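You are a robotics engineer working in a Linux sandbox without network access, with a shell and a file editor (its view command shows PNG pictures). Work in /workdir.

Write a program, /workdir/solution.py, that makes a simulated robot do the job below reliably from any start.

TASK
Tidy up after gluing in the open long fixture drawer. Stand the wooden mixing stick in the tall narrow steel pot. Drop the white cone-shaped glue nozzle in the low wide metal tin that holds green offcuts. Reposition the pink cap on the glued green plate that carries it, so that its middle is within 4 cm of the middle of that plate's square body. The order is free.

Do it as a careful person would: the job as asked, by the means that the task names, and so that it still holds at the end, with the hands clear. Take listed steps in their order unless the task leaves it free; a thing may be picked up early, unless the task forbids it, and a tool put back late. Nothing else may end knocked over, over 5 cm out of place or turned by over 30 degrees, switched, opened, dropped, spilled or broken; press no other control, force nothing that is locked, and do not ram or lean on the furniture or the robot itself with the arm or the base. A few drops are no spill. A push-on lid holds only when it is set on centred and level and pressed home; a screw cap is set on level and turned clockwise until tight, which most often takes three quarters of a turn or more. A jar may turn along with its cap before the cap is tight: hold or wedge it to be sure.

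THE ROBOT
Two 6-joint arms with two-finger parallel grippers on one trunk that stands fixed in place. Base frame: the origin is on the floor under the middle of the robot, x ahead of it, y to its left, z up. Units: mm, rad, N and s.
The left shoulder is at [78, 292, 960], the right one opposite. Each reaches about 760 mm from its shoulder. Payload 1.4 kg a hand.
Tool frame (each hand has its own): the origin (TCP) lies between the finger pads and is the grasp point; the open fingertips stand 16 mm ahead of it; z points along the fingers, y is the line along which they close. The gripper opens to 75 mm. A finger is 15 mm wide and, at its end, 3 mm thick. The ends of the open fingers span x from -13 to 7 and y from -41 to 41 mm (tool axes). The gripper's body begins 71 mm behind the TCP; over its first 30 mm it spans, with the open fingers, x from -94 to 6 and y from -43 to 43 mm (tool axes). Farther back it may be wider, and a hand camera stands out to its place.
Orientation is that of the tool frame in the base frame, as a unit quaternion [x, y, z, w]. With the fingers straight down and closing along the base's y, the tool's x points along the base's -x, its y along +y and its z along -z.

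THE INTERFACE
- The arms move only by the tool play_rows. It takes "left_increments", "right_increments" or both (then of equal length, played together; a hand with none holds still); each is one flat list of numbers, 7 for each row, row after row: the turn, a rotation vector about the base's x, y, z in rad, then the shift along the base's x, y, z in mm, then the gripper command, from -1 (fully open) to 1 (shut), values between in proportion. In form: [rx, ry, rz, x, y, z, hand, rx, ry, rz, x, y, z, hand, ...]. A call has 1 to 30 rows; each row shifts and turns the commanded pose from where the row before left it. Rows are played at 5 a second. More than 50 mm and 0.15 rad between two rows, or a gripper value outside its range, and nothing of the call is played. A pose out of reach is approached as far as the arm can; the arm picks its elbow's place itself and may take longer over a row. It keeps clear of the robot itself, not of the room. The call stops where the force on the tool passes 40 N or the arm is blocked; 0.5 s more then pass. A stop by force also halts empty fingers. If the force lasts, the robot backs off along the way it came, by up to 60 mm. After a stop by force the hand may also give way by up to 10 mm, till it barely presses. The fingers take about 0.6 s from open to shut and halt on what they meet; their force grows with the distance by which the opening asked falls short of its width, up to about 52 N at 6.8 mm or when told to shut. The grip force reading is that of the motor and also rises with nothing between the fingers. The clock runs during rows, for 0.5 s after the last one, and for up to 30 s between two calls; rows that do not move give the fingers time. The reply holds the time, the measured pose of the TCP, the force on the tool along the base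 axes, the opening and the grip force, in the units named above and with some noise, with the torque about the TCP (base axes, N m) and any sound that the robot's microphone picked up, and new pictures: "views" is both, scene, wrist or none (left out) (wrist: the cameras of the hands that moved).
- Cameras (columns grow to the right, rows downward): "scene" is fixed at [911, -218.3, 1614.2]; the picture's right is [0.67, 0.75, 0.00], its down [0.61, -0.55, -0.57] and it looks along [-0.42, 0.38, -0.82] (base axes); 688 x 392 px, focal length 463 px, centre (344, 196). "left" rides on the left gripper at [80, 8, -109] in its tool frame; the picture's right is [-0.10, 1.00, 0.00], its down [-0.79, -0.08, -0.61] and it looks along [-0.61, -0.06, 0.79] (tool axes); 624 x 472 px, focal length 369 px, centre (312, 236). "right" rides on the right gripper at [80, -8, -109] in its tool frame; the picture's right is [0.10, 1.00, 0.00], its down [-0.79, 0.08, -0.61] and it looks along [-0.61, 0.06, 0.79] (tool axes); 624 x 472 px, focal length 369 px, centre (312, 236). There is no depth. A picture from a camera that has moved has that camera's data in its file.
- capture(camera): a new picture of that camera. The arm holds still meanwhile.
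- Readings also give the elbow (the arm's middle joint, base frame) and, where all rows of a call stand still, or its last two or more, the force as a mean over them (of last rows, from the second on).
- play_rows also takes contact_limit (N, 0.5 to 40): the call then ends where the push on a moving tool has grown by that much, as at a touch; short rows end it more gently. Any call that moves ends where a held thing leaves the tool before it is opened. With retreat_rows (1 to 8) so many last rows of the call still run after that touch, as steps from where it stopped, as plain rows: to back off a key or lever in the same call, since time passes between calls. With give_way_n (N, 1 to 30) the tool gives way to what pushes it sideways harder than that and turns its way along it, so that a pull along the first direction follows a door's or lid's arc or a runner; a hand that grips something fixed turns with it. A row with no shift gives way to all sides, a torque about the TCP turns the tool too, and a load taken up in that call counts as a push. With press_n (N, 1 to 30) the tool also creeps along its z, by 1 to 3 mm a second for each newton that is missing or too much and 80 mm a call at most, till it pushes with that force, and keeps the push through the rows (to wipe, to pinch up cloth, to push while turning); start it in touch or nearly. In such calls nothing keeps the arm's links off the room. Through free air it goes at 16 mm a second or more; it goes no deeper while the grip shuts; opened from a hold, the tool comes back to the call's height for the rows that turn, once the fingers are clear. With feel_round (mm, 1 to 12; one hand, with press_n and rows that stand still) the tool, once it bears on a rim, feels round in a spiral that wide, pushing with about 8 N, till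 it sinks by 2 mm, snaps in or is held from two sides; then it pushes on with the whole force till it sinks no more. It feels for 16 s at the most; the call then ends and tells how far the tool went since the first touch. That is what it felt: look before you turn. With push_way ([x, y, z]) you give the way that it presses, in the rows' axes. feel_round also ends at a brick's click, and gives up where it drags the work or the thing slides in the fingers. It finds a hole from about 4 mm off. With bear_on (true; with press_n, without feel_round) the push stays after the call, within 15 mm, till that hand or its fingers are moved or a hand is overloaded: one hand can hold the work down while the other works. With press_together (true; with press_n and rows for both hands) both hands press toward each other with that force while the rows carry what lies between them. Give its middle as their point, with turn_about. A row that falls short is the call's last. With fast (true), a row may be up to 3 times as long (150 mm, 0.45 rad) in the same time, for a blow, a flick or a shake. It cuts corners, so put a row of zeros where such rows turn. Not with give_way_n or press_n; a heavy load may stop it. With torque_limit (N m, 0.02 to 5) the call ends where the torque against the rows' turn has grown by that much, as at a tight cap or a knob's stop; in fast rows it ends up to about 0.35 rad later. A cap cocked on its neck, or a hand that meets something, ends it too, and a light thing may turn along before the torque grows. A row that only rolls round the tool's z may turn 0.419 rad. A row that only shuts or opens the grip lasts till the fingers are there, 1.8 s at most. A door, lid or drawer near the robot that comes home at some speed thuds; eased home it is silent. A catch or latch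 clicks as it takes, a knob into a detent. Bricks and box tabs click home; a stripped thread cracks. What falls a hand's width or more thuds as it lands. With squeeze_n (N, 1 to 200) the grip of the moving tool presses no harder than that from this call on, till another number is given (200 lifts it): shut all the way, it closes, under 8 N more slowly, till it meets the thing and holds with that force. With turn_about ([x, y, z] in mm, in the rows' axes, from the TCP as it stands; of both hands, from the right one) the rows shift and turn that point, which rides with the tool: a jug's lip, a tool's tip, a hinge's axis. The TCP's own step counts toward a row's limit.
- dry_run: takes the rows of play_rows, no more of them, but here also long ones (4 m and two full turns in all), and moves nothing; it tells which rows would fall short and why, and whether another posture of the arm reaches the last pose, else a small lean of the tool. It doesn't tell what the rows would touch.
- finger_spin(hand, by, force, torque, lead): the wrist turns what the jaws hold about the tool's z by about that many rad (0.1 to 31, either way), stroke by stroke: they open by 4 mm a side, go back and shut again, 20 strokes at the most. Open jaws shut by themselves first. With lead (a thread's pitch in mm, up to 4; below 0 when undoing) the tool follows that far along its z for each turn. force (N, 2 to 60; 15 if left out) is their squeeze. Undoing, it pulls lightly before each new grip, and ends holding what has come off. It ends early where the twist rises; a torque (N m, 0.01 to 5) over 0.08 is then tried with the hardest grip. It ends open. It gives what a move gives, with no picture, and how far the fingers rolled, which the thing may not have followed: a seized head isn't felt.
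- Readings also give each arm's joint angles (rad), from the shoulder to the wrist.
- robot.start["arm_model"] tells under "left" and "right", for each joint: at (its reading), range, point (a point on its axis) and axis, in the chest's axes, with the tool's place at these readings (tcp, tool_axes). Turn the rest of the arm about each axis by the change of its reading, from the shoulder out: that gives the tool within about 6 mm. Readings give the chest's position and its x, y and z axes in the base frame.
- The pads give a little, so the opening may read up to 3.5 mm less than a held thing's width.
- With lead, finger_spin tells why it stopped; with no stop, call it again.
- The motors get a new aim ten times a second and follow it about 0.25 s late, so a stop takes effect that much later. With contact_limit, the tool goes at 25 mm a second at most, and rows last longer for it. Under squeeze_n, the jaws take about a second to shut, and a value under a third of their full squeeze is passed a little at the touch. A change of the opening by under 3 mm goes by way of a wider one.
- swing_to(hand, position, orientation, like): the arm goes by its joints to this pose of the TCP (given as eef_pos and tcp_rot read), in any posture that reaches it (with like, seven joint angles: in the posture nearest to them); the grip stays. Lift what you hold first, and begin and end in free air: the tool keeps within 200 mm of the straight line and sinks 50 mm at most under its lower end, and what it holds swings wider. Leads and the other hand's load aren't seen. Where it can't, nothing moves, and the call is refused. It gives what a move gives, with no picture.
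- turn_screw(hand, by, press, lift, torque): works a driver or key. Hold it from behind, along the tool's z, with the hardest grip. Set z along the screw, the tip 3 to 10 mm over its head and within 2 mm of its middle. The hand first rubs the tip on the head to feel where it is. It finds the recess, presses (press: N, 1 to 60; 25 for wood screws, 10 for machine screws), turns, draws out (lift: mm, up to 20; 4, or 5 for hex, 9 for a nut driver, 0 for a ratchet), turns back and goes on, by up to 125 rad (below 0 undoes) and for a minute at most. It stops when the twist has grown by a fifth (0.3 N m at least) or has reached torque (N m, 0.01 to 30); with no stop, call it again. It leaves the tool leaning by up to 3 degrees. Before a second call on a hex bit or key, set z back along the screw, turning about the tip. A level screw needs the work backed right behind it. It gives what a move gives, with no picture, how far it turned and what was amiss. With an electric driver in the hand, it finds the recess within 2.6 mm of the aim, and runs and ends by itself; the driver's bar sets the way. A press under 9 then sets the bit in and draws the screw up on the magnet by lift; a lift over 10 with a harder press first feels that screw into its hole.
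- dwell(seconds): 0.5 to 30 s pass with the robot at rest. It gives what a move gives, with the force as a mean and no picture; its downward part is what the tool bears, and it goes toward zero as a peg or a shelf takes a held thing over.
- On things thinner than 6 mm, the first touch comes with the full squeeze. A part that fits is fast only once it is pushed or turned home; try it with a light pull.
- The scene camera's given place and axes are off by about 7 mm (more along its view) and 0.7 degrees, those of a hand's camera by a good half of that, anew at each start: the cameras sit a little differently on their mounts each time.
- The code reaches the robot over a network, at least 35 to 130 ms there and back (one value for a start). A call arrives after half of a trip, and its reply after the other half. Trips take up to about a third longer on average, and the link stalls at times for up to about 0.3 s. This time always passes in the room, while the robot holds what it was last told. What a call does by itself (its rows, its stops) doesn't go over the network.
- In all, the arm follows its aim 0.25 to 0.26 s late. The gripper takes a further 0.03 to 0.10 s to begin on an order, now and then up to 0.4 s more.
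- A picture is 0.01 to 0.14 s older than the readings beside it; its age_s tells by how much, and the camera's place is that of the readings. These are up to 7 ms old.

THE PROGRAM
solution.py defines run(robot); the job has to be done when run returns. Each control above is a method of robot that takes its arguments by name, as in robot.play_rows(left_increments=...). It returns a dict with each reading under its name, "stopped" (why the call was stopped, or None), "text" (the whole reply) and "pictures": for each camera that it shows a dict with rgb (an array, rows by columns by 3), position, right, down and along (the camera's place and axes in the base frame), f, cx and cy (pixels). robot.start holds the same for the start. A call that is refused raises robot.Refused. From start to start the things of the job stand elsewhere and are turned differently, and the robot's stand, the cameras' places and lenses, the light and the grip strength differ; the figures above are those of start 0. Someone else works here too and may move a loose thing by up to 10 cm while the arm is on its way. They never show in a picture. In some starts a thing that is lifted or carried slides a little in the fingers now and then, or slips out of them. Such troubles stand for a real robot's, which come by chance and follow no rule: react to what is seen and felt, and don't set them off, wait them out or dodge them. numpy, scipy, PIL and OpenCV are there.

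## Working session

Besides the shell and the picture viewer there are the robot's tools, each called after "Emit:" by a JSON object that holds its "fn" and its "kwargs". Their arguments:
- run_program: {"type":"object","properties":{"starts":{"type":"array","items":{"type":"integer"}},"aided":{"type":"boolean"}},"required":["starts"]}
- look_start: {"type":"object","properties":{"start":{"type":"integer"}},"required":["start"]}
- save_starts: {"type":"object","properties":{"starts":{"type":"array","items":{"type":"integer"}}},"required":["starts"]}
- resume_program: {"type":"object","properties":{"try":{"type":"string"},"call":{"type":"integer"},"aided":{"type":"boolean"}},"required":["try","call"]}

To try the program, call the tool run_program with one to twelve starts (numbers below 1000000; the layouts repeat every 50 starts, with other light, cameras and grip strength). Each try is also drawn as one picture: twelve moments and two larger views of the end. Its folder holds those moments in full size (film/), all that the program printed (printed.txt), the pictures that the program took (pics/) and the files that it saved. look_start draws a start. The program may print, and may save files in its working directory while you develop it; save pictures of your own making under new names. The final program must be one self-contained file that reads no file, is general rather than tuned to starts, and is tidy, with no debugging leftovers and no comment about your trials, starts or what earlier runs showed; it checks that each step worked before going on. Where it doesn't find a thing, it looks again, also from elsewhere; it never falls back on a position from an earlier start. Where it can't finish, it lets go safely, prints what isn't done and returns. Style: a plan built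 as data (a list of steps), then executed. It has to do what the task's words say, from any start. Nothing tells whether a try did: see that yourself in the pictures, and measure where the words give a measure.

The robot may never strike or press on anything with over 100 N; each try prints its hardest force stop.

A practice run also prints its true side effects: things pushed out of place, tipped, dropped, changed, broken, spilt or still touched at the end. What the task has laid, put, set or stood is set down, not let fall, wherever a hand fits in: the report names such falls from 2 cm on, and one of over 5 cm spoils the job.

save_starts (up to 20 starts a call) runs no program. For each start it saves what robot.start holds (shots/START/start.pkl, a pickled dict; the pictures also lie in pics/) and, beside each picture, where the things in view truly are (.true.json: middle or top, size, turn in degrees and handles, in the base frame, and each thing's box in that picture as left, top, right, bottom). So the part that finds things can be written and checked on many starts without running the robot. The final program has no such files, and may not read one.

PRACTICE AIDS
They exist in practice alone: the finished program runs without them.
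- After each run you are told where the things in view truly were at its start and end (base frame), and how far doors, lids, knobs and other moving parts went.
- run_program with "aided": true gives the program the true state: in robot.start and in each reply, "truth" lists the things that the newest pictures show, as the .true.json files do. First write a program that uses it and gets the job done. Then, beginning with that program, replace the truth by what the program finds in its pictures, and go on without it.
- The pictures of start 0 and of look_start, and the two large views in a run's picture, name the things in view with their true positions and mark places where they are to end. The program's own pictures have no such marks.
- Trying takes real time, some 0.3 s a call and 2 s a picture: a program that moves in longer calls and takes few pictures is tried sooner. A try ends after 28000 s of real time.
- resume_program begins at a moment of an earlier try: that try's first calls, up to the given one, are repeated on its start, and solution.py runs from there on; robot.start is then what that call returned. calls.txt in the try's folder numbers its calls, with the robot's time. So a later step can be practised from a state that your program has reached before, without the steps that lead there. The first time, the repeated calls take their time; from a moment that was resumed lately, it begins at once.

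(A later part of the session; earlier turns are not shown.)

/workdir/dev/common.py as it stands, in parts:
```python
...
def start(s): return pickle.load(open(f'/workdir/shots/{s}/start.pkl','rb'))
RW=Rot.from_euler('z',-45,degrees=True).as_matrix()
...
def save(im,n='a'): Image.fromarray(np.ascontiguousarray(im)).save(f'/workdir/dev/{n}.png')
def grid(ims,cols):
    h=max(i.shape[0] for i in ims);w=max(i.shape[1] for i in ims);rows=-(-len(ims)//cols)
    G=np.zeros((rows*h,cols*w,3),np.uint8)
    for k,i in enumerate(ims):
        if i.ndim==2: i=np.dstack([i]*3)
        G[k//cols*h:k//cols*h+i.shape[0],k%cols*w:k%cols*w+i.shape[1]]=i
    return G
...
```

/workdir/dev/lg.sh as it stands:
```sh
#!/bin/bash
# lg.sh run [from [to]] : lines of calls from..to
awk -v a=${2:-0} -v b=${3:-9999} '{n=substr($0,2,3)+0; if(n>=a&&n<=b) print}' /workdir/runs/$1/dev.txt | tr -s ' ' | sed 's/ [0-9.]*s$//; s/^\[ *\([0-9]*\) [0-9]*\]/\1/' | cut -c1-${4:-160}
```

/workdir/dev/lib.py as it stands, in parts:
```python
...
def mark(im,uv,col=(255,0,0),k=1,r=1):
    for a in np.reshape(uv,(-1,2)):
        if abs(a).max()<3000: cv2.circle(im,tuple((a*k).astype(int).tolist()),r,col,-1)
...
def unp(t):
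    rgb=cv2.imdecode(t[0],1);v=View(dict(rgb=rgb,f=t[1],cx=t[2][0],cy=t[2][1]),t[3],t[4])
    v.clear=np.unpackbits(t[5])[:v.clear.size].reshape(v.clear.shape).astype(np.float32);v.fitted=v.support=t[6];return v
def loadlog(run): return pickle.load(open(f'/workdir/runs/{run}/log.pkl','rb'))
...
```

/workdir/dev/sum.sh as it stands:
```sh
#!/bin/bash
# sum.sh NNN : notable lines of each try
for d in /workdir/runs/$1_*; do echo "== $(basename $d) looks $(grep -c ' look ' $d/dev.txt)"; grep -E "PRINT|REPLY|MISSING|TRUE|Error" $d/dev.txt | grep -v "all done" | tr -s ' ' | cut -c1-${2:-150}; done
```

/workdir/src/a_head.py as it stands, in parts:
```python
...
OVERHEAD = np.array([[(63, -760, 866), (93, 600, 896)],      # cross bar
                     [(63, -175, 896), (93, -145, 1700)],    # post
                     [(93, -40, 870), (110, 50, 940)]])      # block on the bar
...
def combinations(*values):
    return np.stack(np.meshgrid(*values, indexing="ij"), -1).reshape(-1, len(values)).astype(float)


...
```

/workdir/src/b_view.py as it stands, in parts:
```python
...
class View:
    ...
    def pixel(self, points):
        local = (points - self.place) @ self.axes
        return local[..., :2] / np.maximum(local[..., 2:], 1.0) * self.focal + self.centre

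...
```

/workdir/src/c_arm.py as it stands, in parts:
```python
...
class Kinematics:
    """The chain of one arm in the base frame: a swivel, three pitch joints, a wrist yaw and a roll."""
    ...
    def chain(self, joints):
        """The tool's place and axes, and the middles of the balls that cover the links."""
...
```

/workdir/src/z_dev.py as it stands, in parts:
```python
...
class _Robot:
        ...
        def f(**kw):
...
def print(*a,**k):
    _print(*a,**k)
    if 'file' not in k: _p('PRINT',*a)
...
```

```bash
cd /workdir && dev/sum.sh 036 130 | grep -v "no room" | cut -c1-130 | uniq | head -50; n=$(grep -m1 "holds the arm" runs/036_start222/dev.txt | cut -c2-4); dev/lg.sh 036_start222 $((n-12)) $((n+32)) 140 | grep -vE "search_(nearby|over) (steel|scrap|mixing)"; dev/lg.sh 036_start219 105 200 120 | grep -v miss
```

```text
== 036_start204 looks 21
[ 41 142] TRUE moved pink cap [-60.3 70.2 815. ] -> [-55.4 68.1 815. ] [0. 0. 1.]
[ 42 144] TRUE moved pink cap [-55.4 68.1 815. ] -> [-50.4 70.2 815. ] [0. 0. 1.]
[ 96 260] TRUE moved mixing stick [ -77.3 -105.1 808. ] -> [ -73.8 -104.4 809. ] [-0. -1. -0.]
== 036_start212 looks 39
[158 438] PRINT not done: set the pink cap on the plate's middle
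== 036_start219 looks 21
[ 52 173] TRUE moved pink cap [-58.2 69.5 815. ] -> [-54.7 70.2 815. ] [0. 0. 1.]
[ 77 234] TRUE moved pink cap [ 16.8 51.1 815. ] -> [ 18.2 54. 815. ] [0. 0. 1.]
[109 296] TRUE moved mixing stick [ -76.6 -104.4 808. ] -> [ -72.3 -104.4 809. ] [-0. -1. 0.]
== 036_start222 looks 40
[ 17 93] TRUE moved stick pot [-202.6 -189.1 797. ] -> [-152.4 -179.9 797. ] [0. 0. 1.]
[ 30 127] REPLY stopped in row 6 (left hand): the held thing left the tool; the commanded pose is now the measured one ['stopped i
[ 30 127] PRINT drop the glue nozzle in the tin: stopped in row 6 (left hand): the held thing left the tool; the commanded pose is
[ 84 294] TRUE moved pink cap [-59.8 69.7 815. ] -> [-57.7 73.2 815. ] [0. 0. 1.]
[ 97 317] TRUE moved pink cap [ 18. 57. 815.] -> [ 17.3 53.4 815. ] [0. 0. 1.]
[115 370] TRUE moved pink cap [ 17.3 53.4 815. ] -> [ 20.8 52.7 815. ] [0. 0. 1.]
[117 372] PRINT set the pink cap on the plate's middle: something holds the arm up
[140 422] PRINT set the pink cap on the plate's middle: something holds the arm up
[161 473] TRUE moved pink cap [ 22.9 53.4 815. ] -> [ 26.5 58.4 815. ] [0. 0. 1.]
[173 494] TRUE moved pink cap [ 3.1 6.8 815. ] -> [ 2.4 1.8 815. ] [0. 0. 1.]
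[185 527] TRUE moved mixing stick [ -77.5 -104.9 808. ] -> [ -85.3 -104.2 808. ] [-0. -1. 0.]
== 036_start227 looks 42
[114 346] TRUE moved mixing stick [ -76.4 -105.1 808. ] -> [ -72.1 -105.1 810. ] [-0. -1. -0.1]
[169 484] PRINT not done: set the pink cap on the plate's middle
108 look 24 sup 61 fits 25 [ -2 44 897]
108 search_over pink cap 3 0.91 err [0.2 0.9 0. ] 0deg
108 grasp [ 16.5 53.5 822.6] z [0.61, 0.47, -0.64] y [-0.61, 0.79, 0.0] hold [ 5. -0. 5.9] gap 7 room 21
110 look 25 sup 103 fits 26 [-23 21 869]
110 grasp [ 17.6 52. 822.6] z [0.61, 0.47, -0.64] y [-0.61, 0.79, 0.0] hold [ 5. -0. 5.9] gap 6 room 21
114 miss [ 0. -0.1 0.4 -0.4 0.2 0.2] [-0.5 -0.2 -0.4]
115 TRUE moved pink cap [ 17.3 53.4 815. ] -> [ 20.8 52.7 815. ] [0. 0. 1.]
115 miss [ 0.1 2. -1.5 -3.7 1.4 0.8] [11.6 8.7 -1.3]
116 miss [ 0.1 1.2 0.4 -5.8 1.5 1. ] [12.1 8.7 -1.4]
117 miss [ 0.1 0.2 3.1 -8.5 1.7 1.3] [12.4 8.6 -1.6]
117 PRINT set the pink cap on the plate's middle: something holds the arm up
118 miss [ 0. -2.9 3. 1.8 -1. -2.1] [-12.9 -7.5 4.5]
120 miss [-0.1 0. -1. 3.5 -0.2 -1.6] [-6.7 -4.6 -2.3]
124 look 26 sup 33 fits 27 [-31 11 887]
124 search_over pink cap 2 0.89 err [1. 0.5 0. ] 0deg
126 look 27 sup 88 fits 28 [-53 32 898]
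126 search_over pink cap 2 0.83 err [ 1.9 -0.3 0. ] 0deg
129 look 28 sup 63 fits 29 [-19 61 894]
129 search_over pink cap 3 0.86 err [ 1.4 -0.2 0. ] 0deg
129 grasp [ 15.7 47.6 822.6] z [0.61, 0.47, -0.64] y [-0.61, 0.79, 0.0] hold [ 0.6 -0. 11.2] gap 8 room 23
131 look 29 sup 105 fits 30 [-23 15 867]
131 grasp [ 15.9 47. 822.6] z [0.61, 0.47, -0.64] y [-0.61, 0.79, 0.0] hold [ 0.6 -0. 11.2] gap 7 room 24
137 miss [-0.1 0. 0.1 -0.3 -0.1 -0.1] [0.4 0.6 0.1]
138 miss [ 0.2 1.4 -0.7 -3.4 1.4 0.9] [ 9.4 5.9 -1.1]
139 miss [-0.1 1.2 -0.4 -3.7 1.4 0.7] [ 7.9 8.7 -1. ]
140 miss [ 0. 0.4 2. -6.5 1.4 0.8] [ 9.5 8.3 -1.1]
140 PRINT set the pink cap on the plate's middle: something holds the arm up
141 miss [ 0.2 -2.7 2.4 2.1 -1.2 -1.5] [-10.3 -9.8 4.9]
143 miss [ 0.2 -0.3 -0.3 2.1 0.2 -0.7] [-5.6 -4.6 0.7]
146 look 30 sup 35 fits 31 [-22 -5 867]
146 search_over pink cap 2 0.87 err [ 0.9 -0.5 0. ] 0deg
148 look 31 sup 73 fits 32 [-27 19 948]
148 search_over pink cap 2 0.89 err [0.8 0.5 0. ] 0deg
109 TRUE moved mixing stick [ -76.6 -104.4 808. ] -> [ -72.3 -104.4 809. ] [-0. -1. 0.]
109 grip 0 -> 7.3
111 put [-233. -158.5 882.7] z [0.38, -0.87, -0.31] axis [0.0, 0.16, -0.99] gap 27 room 23
113 measure_hold mixing stick 1 0.37 err [-0.2 -2.8 -2.4] 4deg
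113 look 18 sup 0 fits 18 [-231 -173 972]
113 put [-235.5 -153.1 886.7] z [0.38, -0.86, -0.35] axis [0.0, 0.16, -0.99] gap 24 room 26
119 grip 0 -> 0.4
122 look 19 sup 46 fits 19 [-240 -150 1000]
122 is_in_vessel mixing stick 2 0.64 err [-0.2 3.1 -1.4] 2deg
124 look 20 sup 81 fits 20 [-143 23 887]
124 PRINT all done
```

```bash
cd /workdir/dev && python - <<'P'
from lib import *
L=loadlog('036_start222');ims=[]
def box(im,v,b,col):
    c=combinations(*b.T)
    for a in c:
        for d in c:
            if (a!=d).sum()==1:
                P=np.linspace(a,d,60);P=P[(P-v.place)@v.axes[:,2]>30];mark(im,v.pixel(P),col,1,1)
for j,k in((25,0),(27,0),(31,0),(25,1)):
    v=unp(L[j]['views'][k]);im=v.rgb.copy()
    for b,col in zip(OVERHEAD,((255,0,0),(0,255,0),(0,0,255))): box(im,v,b,col)
    ims.append(cv2.resize(im[:392,:624] if k==0 else im[:,40:664],None,fx=1.4,fy=1.4,interpolation=cv2.INTER_CUBIC))
save(grid(ims,2))
P
```

```text
(no output)
```

View /workdir/dev/a.png

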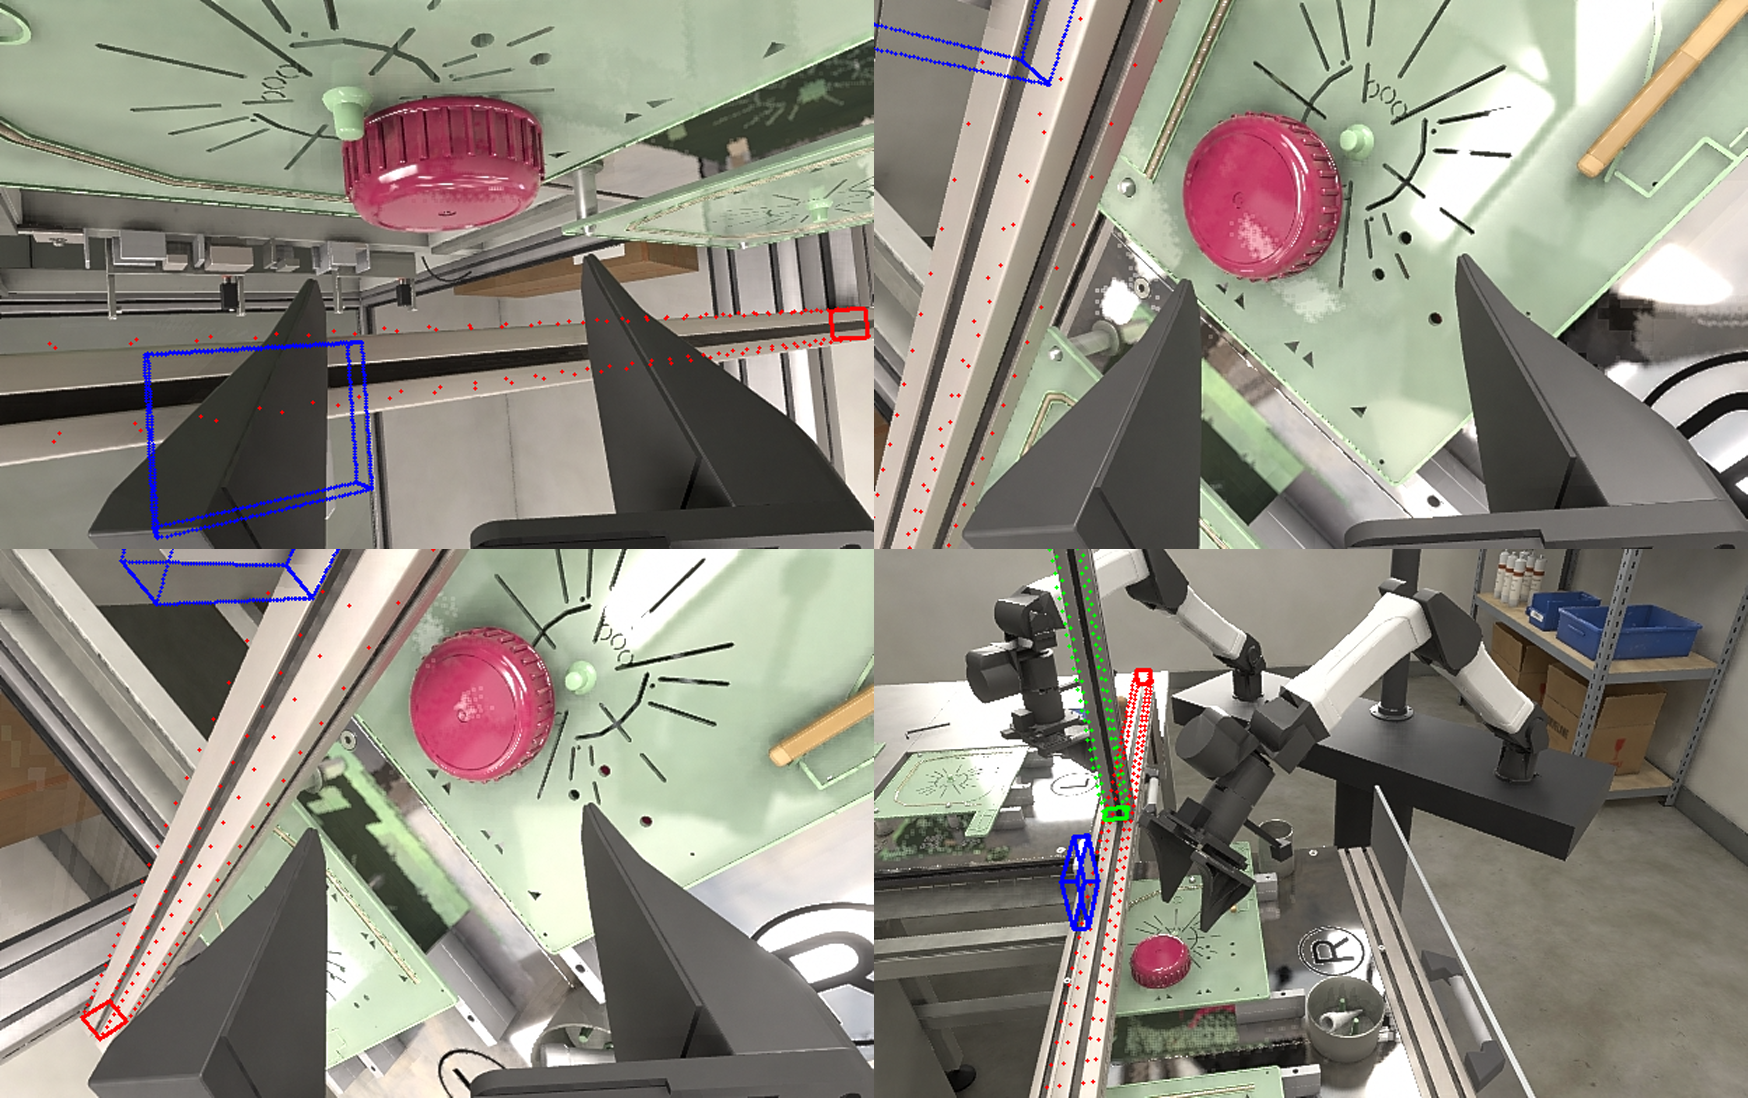

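```bash
cd /workdir/dev && python - <<'P'
from lib import *
F={f['n']:f for f in pickle.load(open('../runs/036_start222/fric.pkl','rb'))};L=loadlog('036_start222')
k=Kinematics(start(22),'left')
for ns,j in(((114,115,116,117),25),((137,138,139,140),29)):
    e=L[j];p0,R0,_=k.chain(e['joints']);P0,Q0=e['pose']
    out=[]
    for n in ns:
        p,R,_=k.chain(F[n]['joints']);P=P0+RW.T@(p-p0);Q=RW.T@R@R0.T@RW@Q0;out.append((P,Q))
        pts=P+np.array([(7,39,16),(7,-39,16),(-90,60,-55),(-90,-60,-55),(87,8,-118)])@Q.T
        print(n,P.round(1),Q[:,2].round(2),'F',(RW.T@F[n]['force']).round(),'T',(RW.T@F[n]['torque']).round(2),pts.round().astype(int).tolist())
P
grep -n "cap" /workdir/runs/036_start222/dev.txt | sed -n '/15[0-9] /,$p' | grep -E "grasp" | head; dev/lg.sh 036_start222 148 166 130 2>/dev/null || /workdir/dev/lg.sh 036_start222 148 166 130 | grep -E "grasp|miss|grip|TRUE"
```

```text
114 [-21.6  21.7 826.9] [ 0.61  0.46 -0.64] F [-1.  0.  1.] T [-0.04  0.02 -0.05] [[-39, 57, 811], [8, -5, 811], [-45, 79, 931], [28, -17, 931], [-143, -61, 836]]
115 [  5.6  43.3 823.5] [ 0.59  0.43 -0.69] F [-19.  -8.   5.] T [ 0.23 -1.12 -0.62] [[-12, 79, 808], [34, 16, 807], [-12, 104, 927], [59, 7, 926], [-117, -36, 841]]
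116 [  5.1  43.3 823.5] [ 0.58  0.42 -0.7 ] F [-23. -10.   7.] T [ 0.41 -1.94 -1.11] [[-13, 79, 808], [33, 16, 807], [-10, 105, 927], [60, 8, 926], [-117, -35, 844]]
117 [  4.8  43.4 823.6] [ 0.57  0.42 -0.71] F [-27. -11.  11.] T [ 0.48 -2.38 -1.37] [[-13, 79, 808], [32, 16, 807], [-9, 106, 927], [61, 8, 925], [-118, -34, 846]]
137 [-24.2  16.  826.5] [ 0.6   0.47 -0.65] F [-1.  1.  1.] T [ 0.01  0.06 -0.07] [[-42, 52, 811], [6, -10, 811], [-48, 73, 931], [25, -22, 931], [-145, -67, 836]]
138 [  6.1  41.1 823.4] [ 0.59  0.43 -0.68] F [-15.  -7.   4.] T [ 0.18 -1.   -0.49] [[-11, 77, 808], [35, 14, 807], [-12, 101, 927], [59, 4, 926], [-116, -38, 840]]
139 [  7.5  38.4 823.2] [ 0.59  0.43 -0.68] F [-23.  -9.   8.] T [ 0.35 -1.8  -1.07] [[-10, 74, 807], [36, 11, 807], [-10, 99, 927], [60, 2, 926], [-115, -41, 840]]
140 [  6.   38.8 823.2] [ 0.58  0.43 -0.7 ] F [-26. -10.   9.] T [ 0.4  -1.96 -1.17] [[-12, 74, 807], [34, 11, 807], [-10, 100, 927], [61, 3, 925], [-116, -40, 843]]
153 grasp [ 21.1 52.8 830.4] z [0.79, 0.21, -0.57] y [-0.26, 0.97, 0.0] hold [11. -0. 11.1] gap 8 room 30
156 grasp [ 21.3 52.1 830.4] z [0.79, 0.21, -0.57] y [-0.26, 0.97, 0.0] hold [11. -0. 11.1] gap 8 room 32
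160 miss [ 0. 0.1 0.1 -0.4 0.1 0.2] [ 0.5 -0.1 -0.9]
161 TRUE moved pink cap [ 22.9 53.4 815. ] -> [ 26.5 58.4 815. ] [0. 0. 1.]
162 grip 0 -> 72.3
```

```bash
cd /workdir; wc -l src/*.py; cat src/a_head.py
```

```text
  114 src/a_head.py
  229 src/b_view.py
  281 src/c_arm.py
  261 src/d_things.py
  241 src/e_bench.py
  304 src/f_errands.py
   47 src/g_plan.py
   87 src/z_dev.py
 1564 total
"""Tidies the long fixture drawer: nozzle into the tin, cap to the plate's middle, stick into the pot.

All places are in the drawer's frame: the origin lies on the room's floor under the middle of the square
body of the plate that carries the cap, x points into the machine, y along the drawer, z up (mm, rad).
"""
import itertools
from collections import namedtuple
from functools import cached_property

import cv2
import numpy as np
from scipy.ndimage import gaussian_filter1d, maximum_filter1d, minimum_filter1d, uniform_filter1d
from scipy.spatial.transform import Rotation

UP = np.array([0.0, 0.0, 1.0])

# The fixture.
FLOOR_Z, PLATE_Z = 760.0, 802.0
PLATES = [np.array([(-111, 122.5), (111.5, 122.5), (111.5, -122.5), (-72, -122.5), (-72, -200), (-111, -200)]),
          np.array([(-111, 215), (-111, 537), (-72, 537), (-72, 460), (111.5, 460), (111.5, 215)])]
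NUB = np.array([0.0, 9.0])
OVERHEAD = np.array([[(63, -760, 866), (93, 600, 896)],      # cross bar
                     [(63, -175, 896), (93, -145, 1700)],    # post
                     [(93, -40, 870), (110, 50, 940)]])      # block on the bar
BLOCKS = np.array([[(-146, y, 760), (-100, y + 24, 798)] for y in (-111, 100, 213, 424)], float)
PINS = np.array([[(x - 5, y - 5, PLATE_Z), (x + 5, y + 5, PLATE_Z + 10)] for x, y in (NUB, (-22, -110), (94, -110), (94, 99))])
FRONT_PANEL = np.array([[(-329, -238, 700), (-323, 537, 866)]])
GROUND = np.array([[(-323, -230, 700), (160, 530, FLOOR_Z)],   # the drawer's floor, the plates and a tab
                   [(-111, -122, 790), (111, 122, PLATE_Z)],
                   [(-111, 215, 790), (111, 537, PLATE_Z)],
                   [(-111, -200, 797), (-72, -122, PLATE_Z)]])
FITTINGS = np.concatenate([OVERHEAD, BLOCKS, PINS, FRONT_PANEL])
FURNITURE = np.concatenate([FITTINGS, GROUND])
RAIL_X = -261.0


class Trouble(Exception):
    """A step did not go as it should."""


class NoRoom(Trouble):
    """A move was not begun for want of room."""


# ---------------------------------------------------------------- geometry

def unit(v):
    return v / np.maximum(np.linalg.norm(v, axis=-1, keepdims=True), 1e-9)


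def dot(a, b):
    return (a * b).sum(-1)


def length(v):
    return np.linalg.norm(v, axis=-1)


def vec(*parts):
    return np.stack(np.broadcast_arrays(*parts), -1).astype(float)


def heading(angle):
    return vec(np.cos(angle), np.sin(angle), 0)


def turn(rotvec):
    rotvec = np.asarray(rotvec, float)
    return Rotation.from_rotvec(rotvec.reshape(-1, 3)).as_matrix().reshape(rotvec.shape + (3,))


def turn_between(first, second):
    """The rotation vector that takes the first axes to the second."""
    both = second @ np.swapaxes(first, -1, -2)
    return Rotation.from_matrix(both.reshape(-1, 3, 3)).as_rotvec().reshape(both.shape[:-1])


def apply(axes, v):
    return (axes @ np.asarray(v, float)[..., None])[..., 0]


def unapply(axes, v):
    return apply(np.swapaxes(axes, -1, -2), v)


def frames(z, y):
    """Axes with this z, and y as near as can be to the given one."""
    z, y = np.broadcast_arrays(unit(z), y)
    y = unit(y - z * dot(y, z)[..., None])
    return np.stack([np.cross(y, z), y, z], -1)


def combinations(*values):
    return np.stack(np.meshgrid(*values, indexing="ij"), -1).reshape(-1, len(values)).astype(float)


def ground_at(places):
    """The height of what lies under these places in the drawer."""
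    x, y = places[..., 0], places[..., 1]
    on_body = (abs(x) < 111) & ((abs(y) < 122) | (abs(y - 337) < 122))
    on_tab = (abs(x + 91.5) < 19.5) & ((abs(y + 161) < 40) | (abs(y - 498) < 40))
    return np.where(on_body | on_tab, PLATE_Z, FLOOR_Z)


def box_distance(points, boxes):
    nearest = np.full(points.shape[:-1], np.inf, np.float32)
    x, y, z = np.moveaxis(points, -1, 0).astype(np.float32)
    for middle, half in zip(boxes.mean(1).astype(np.float32), (np.diff(boxes, axis=1)[:, 0] / 2).astype(np.float32)):
        a, b, c = abs(x - middle[0]) - half[0], abs(y - middle[1]) - half[1], abs(z - middle[2]) - half[2]
        outside = np.sqrt(np.maximum(a, 0) ** 2 + np.maximum(b, 0) ** 2 + np.maximum(c, 0) ** 2)
        nearest = np.minimum(nearest, outside + np.minimum(np.maximum(a, np.maximum(b, c)), 0))
    return nearest
```

```bash
cd /workdir; cat src/e_bench.py
```

```text
# ---------------------------------------------------------------- the work place

TRUNK = np.array([[(-200, -380, 0), (120, 380, 1020)]], float)
PARKING = np.array([230.0, -330.0, 1026.0])
SURVEY = np.array([(-130, -90, 790), (-130, 160, 790), (-150, 20, 780), (-140, 300, 790), (-20, 0, 800), (-200, -120, 770)], float)


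class Bench:
    """The drawer with what is known to lie in it, and the left arm that looks and travels there."""

    def __init__(self, robot):
        self.robot, self.chance = robot, np.random.default_rng(0)
        self.things = self.pot, self.tin, self.cap, self.stick, self.nozzle = Pot(), Tin(), Cap(), Stick(), Nozzle()
        self.arm = self.idle_arm = self.scene_camera = None
        self.hands = {side: read_pose(robot.start, side)[0] for side in ("left", "right")}
        self.held = self.hold = self.way_out = None
        self.views = []

    def shift_hand(self, side, target, **options):
        """Takes an open hand straight to a place in the base frame, high above the work."""
        rows = int(length(target - self.hands[side]) / 25) + 1
        reply = self.robot.play_rows(**{side + "_increments": [0, 0, 0, *(target - self.hands[side]) / rows, -1] * rows}, **options)
        self.hands[side] = read_pose(reply, side)[0]
        return reply

    def has_room(self):
        return self.hands["right"][1] < PARKING[1] + 130

    def make_room(self):
        """Parks the right hand beside the work."""
        if not self.has_room():
            self.shift_hand("right", PARKING)

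    def find_drawer(self):
        """Fixes the drawer's frame and the scene camera in it; between tries the left hand gets out of the picture."""
        home = read_pose(self.robot.start, "left")[0]
        for place, strict in ((home, True), (PARKING * [1, -1, 1], True), (home, False)):
            reply = self.shift_hand("left", place, views="scene")
            found = find_drawer(reply["pictures"]["scene"], strict)
            if found:
                self.arm, self.idle_arm = (Arm(self.robot, side, *found[:2], reply) for side in ("left", "right"))
                self.scene_camera = found[2:]
                self.views = [self.scene_view(reply)]
                for thing in self.things:
                    self.find(thing, self.views)
                return
        raise Trouble("the drawer with its green plates is not to be seen")

    # Room to move.

    def distance(self, points, without=(), boxes=FURNITURE):
        in_base = points @ self.arm.axes.T + self.arm.origin
        other_hand = length(in_base - self.hands["right"] - 120 * UP) - 170
        found = [box_distance(points, boxes), box_distance(in_base, TRUNK), other_hand]
        return np.min(found + [thing.distance(points) - thing.vague for thing in self.things
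                               if thing.middle is not None and thing is not self.held and thing not in without], 0)

    def gaps(self, joints, opening, load=NO_LOAD, without=(), tip_boxes=FITTINGS):
        """The least gap of the arm and its load at these joints; the fingertips may come down to the ground."""
        middles, radii = self.arm.balls(joints, opening, np.r_[both_fingers(TIP_BALLS, opening), load])
        tips, rest = np.split(middles, [2 * len(TIP_BALLS)], -2)
        return (np.concatenate([self.distance(tips, without, tip_boxes), self.distance(rest, without)], -1) - radii).min(-1)

    def free_gaps(self, joints):
        """The gaps of the arm as it is now, clear of the ground, and with its load, which may swing a little."""
        load = self.held.balls(*self.hold) if self.held else NO_LOAD
        load = np.c_[load[:, :3], load[:, 3] + 0.15 * length(load[:, :3] - PAD)]
        return self.gaps(joints, self.arm.opening, load, tip_boxes=FURNITURE)

    @property
    def margin(self):
        return 18.0 if self.arm.fits >= 2 else 40.0

    def travel(self, goal):
        """Goes to these joint readings by the shortest of many routes that keeps the margin, and settles there."""
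        arm, count = self.arm, 900
        ends = np.array([arm.wanted, goal])
        boldness = np.linspace(0, 1, count)[:, None, None] ** 0.6
        shares = np.sort(self.chance.uniform(-0.3, 1.3, (count, 2, 1)).clip(0, 1), 1)
        places, axes = arm.pose(ends[0] + shares * (ends[1] - ends[0]))
        places = places + boldness * self.chance.normal([-25, 0, 70], [45, 45, 40], (count, 2, 3))
        vias, room = arm.solve(places, turn(boldness * self.chance.normal(0, 0.2, (count, 2, 3))) @ axes)
        routes = np.concatenate([np.repeat(ends[None, :1], count, 0), vias, np.repeat(ends[None, 1:], count, 0)], 1)
        routes = routes[room.min(1) >= min(arm.solve(*arm.pose(ends))[1].min() - 3, 5)]
        effort = length(np.diff(arm.pose(routes)[0], axis=1)).sum(1) + 60 * length(np.diff(routes, axis=1)).sum(1)
        routes, end_gaps, best = routes[np.argsort(effort)], self.free_gaps(ends), (-np.inf, None)
        for batch in np.array_split(routes, len(routes) // 30 + 1) if len(routes) else []:
            joints = np.moveaxis(np.linspace(batch[:, :-1], batch[:, 1:], 14), 0, 2).reshape(len(batch), -1, 6)
            from_ends = length(arm.pose(joints)[0][:, :, None] - arm.pose(ends)[0])
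            spare = (self.free_gaps(joints) - np.minimum((end_gaps - 2 + 0.1 * from_ends).min(-1), self.margin)).min(1)
            first = np.minimum(spare, 0).argmax()
            best = max(best, (spare[first], batch[first]), key=lambda pair: pair[0])
            if best[0] >= 0:
                break
        if best[0] < -7:
            raise NoRoom("there is no clear way for the arm")
        arm.follow(best[1][1:], 18 if self.held else 28)
        arm.settle(3)

    def back_out(self):
        """Leaves a tight place by the way it came."""
        if self.way_out:
            way_out, self.way_out = self.way_out, None
            self.arm.line(*way_out, 10)

    def withdraw(self):
        self.look_at(SURVEY[2], least_gap=75)

    def is_clear(self):
        return not self.held and self.free_gaps(self.arm.joints) > 40

    # Looking.

    def scene_view(self, reply):
        view = View(reply["pictures"]["scene"], *self.scene_camera)
        hide_overhead(view)
        for arm in (self.arm, self.idle_arm):
            view.hide_balls(*arm.balls(arm.joints, arm.opening))
        return view

    def look(self):
        """Takes a picture with the hand's camera and one with the scene camera."""
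        reply = self.arm.hold_still(1, views="both")
        self.views = [self.arm.see(reply["pictures"][self.arm.side], empty=not self.held), self.scene_view(reply)]
        if self.held:
            self.measure_hold()
            load = self.held.balls(self.held.middle, self.held.axis)
            for view in self.views:
                view.hide_balls(load[:, :3], load[:, 3] + 4)

    def look_at(self, target, earlier=(), least_gap=0):
        """Looks at a place from close above it, with the plates' edges in the picture, and unlike the earlier views."""
        arm, count = self.arm, 12000
        axes = frames(self.chance.normal(-UP, [0.45, 0.45, 0], (count, 3)), heading(self.chance.uniform(0, 7, count)))
        sight = apply(axes @ arm.lens_axes, unit(self.chance.uniform([-0.25, -0.35, 1], [0.25, -0.12, 1], (count, 3))))
        far = self.chance.uniform(190, 360, count)
        eyes = target - sight * far[:, None]
        joints, room = arm.solve(eyes - axes @ arm.lens_place, axes)
        keep = (room > 15) & (sight[:, 2] < -0.6)
        axes, sight, far, eyes, joints = axes[keep], sight[keep], far[keep], eyes[keep], joints[keep]
        points, along, _ = plate_edges(self.views[0])
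        local = (points - eyes[:, None]) @ (axes @ arm.lens_axes)
        right, down = abs(local[..., 0]) / local[..., 2].clip(1), local[..., 1] / local[..., 2].clip(1)
        shown = (down > -0.58) & (right < 0.75) & ((down < -0.1) | ((right < 0.2) & (down < 0.25)))
        shown = shown * ramp(unit(eyes[:, None] - points)[..., 2], 0.35, 0.6)
        cost = far / 150 + 2.5 * sight[:, 2] + 0.25 * length(joints - arm.wanted)
        worth, enough = (1.5, 20) if arm.fits >= 2 else (6, 55)
        cost -= worth * np.sqrt(np.minimum(shown @ abs(along[:, :2]) / enough, 1).prod(-1))
        cost += 3 * (self.distance(np.linspace(eyes, target + 50 * unit(eyes - target), 8)).min(0) < 10)
        for view in earlier:
            cost += 1.2 * (1 - ramp(length(eyes - view.place), 0, 130))
            cost += 1.0 * (1 - ramp(length(turn_between(view.axes, axes @ arm.lens_axes)), 0, 1.1))
        cost += 100 * (self.free_gaps(joints) < max(self.margin + 8, least_gap))
        if not len(cost) or cost.min() > 50:
            raise NoRoom("there is no room to look from")
        self.travel(joints[cost.argmin()])
        self.look()

    def shade(self, views):
        for view in views:
            view.shade([vessel for vessel in (self.pot, self.tin) if vessel.middle is not None])

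    def find(self, thing, views):
        """Searches the whole drawer for a thing; tells whether it was found."""
        match, middle, axis = thing.search(views)
        thing.hunch = middle if match > 0.5 * thing.faint else None
        if match >= thing.sure:
            thing.place_at(middle, axis)
            thing.views = views
        return match >= thing.sure

    def loose_things(self):
        return [thing for thing in self.things if thing is not self.held and not thing.stowed]

    def missing(self, target=None):
        """Follows the things in the newest pictures, and returns those that are no longer in their places.
        The target counts as missing unless the pictures show it there."""
        gone = []
        self.shade(self.views)
        for thing in self.loose_things():
            if not thing.found:
                continue
            seen = [thing.share_seen(view) for view in self.views]
            match, middle, axis = thing.search_nearby(self.views)
            if match >= thing.sure and seen[0] > 0.5:
                thing.place_at(middle, axis)
            elif thing is target and (match < thing.faint or length(middle - thing.middle) > 10):
                gone.append(thing)
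            elif match < thing.faint and max(seen) > 0.7:
                gone.append(thing)
        return gone

    def survey(self, sought=None):
        """Looks over the drawer, and in between at the likeliest places, until the hand's camera has seen
        these things, or else all."""
        targets, views = itertools.cycle(SURVEY), []
        first, sought = int(bool(sought)), list(sought or self.loose_things())
        for count in range(first, 18):
            hunches = [thing.hunch for thing in sought if thing.hunch is not None]
            follow = hunches and count % 3 and self.arm.fits >= 2
            try:
                self.look_at(hunches[count % len(hunches)] if follow else next(targets), views)
            except NoRoom:
                continue
            views = self.views[:1] + views[:3]
            sound = [view for view in views if view.support or self.arm.fits >= 4]
            for thing in list(sought) if self.arm.fits >= 3 else []:
                self.shade(sound + self.views[1:])
                if self.find(thing, sound + self.views[1:]) and sum(map(thing.share_seen, sound)) > 1.1:
                    sought.remove(thing)
            if not sought:
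                return
        for thing in sought:
            thing.found = False
        raise Trouble("not found: " + ", ".join(thing.name for thing in sought))

    def measure_hold(self):
        """Notes that a held rod has slid or swung between the pads, where the scene camera clearly shows so."""
        (place, axes), (middle, axis), thing, view = self.arm.pose(), self.hold, self.held, self.views[1]

        def slipped(trials):
            swing = turn(vec(0, trials[:, 2], 0))
            slid = middle - PAD + trials[:, :1] * axis + trials[:, 1:2] * np.cross(axis, [0, 1, 0])
            return place + (apply(swing, slid) + PAD) @ axes.T, apply(swing, axis) @ axes.T

        def showing(middle, axis):
            about = middle + combinations(*[range(-4, 5, 2)] * 3)
            return thing.evidence(view, about, np.tile(axis, (len(about), 1)), thing.slack + 0.5)[0].max()

        thing.place_at(place + axes @ middle, axes @ axis)
        expected = showing(thing.middle, thing.axis)
        plain = thing is self.stick and abs(unit(place - view.place) @ axes[:, 1]) > 0.45
        if isinstance(thing, Rod) and (plain or expected < 0.35) and thing.share_seen(view) > 0.4:
            steps = np.array([3, 1.5, 0.05])
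            trials = combinations(range(-5, 6), range(-3, 4), range(-24, 25)) * steps
            match, *found = thing.best_of([view], trials, steps, slipped, thing.slack + 0.5, lambda trials: 0.006 * length(trials / steps))
            if match > thing.faint and showing(*found) > expected + (0.05 if plain else 0.3):
                thing.place_at(*found)
                self.hold = (thing.middle - place) @ axes, thing.axis @ axes
```

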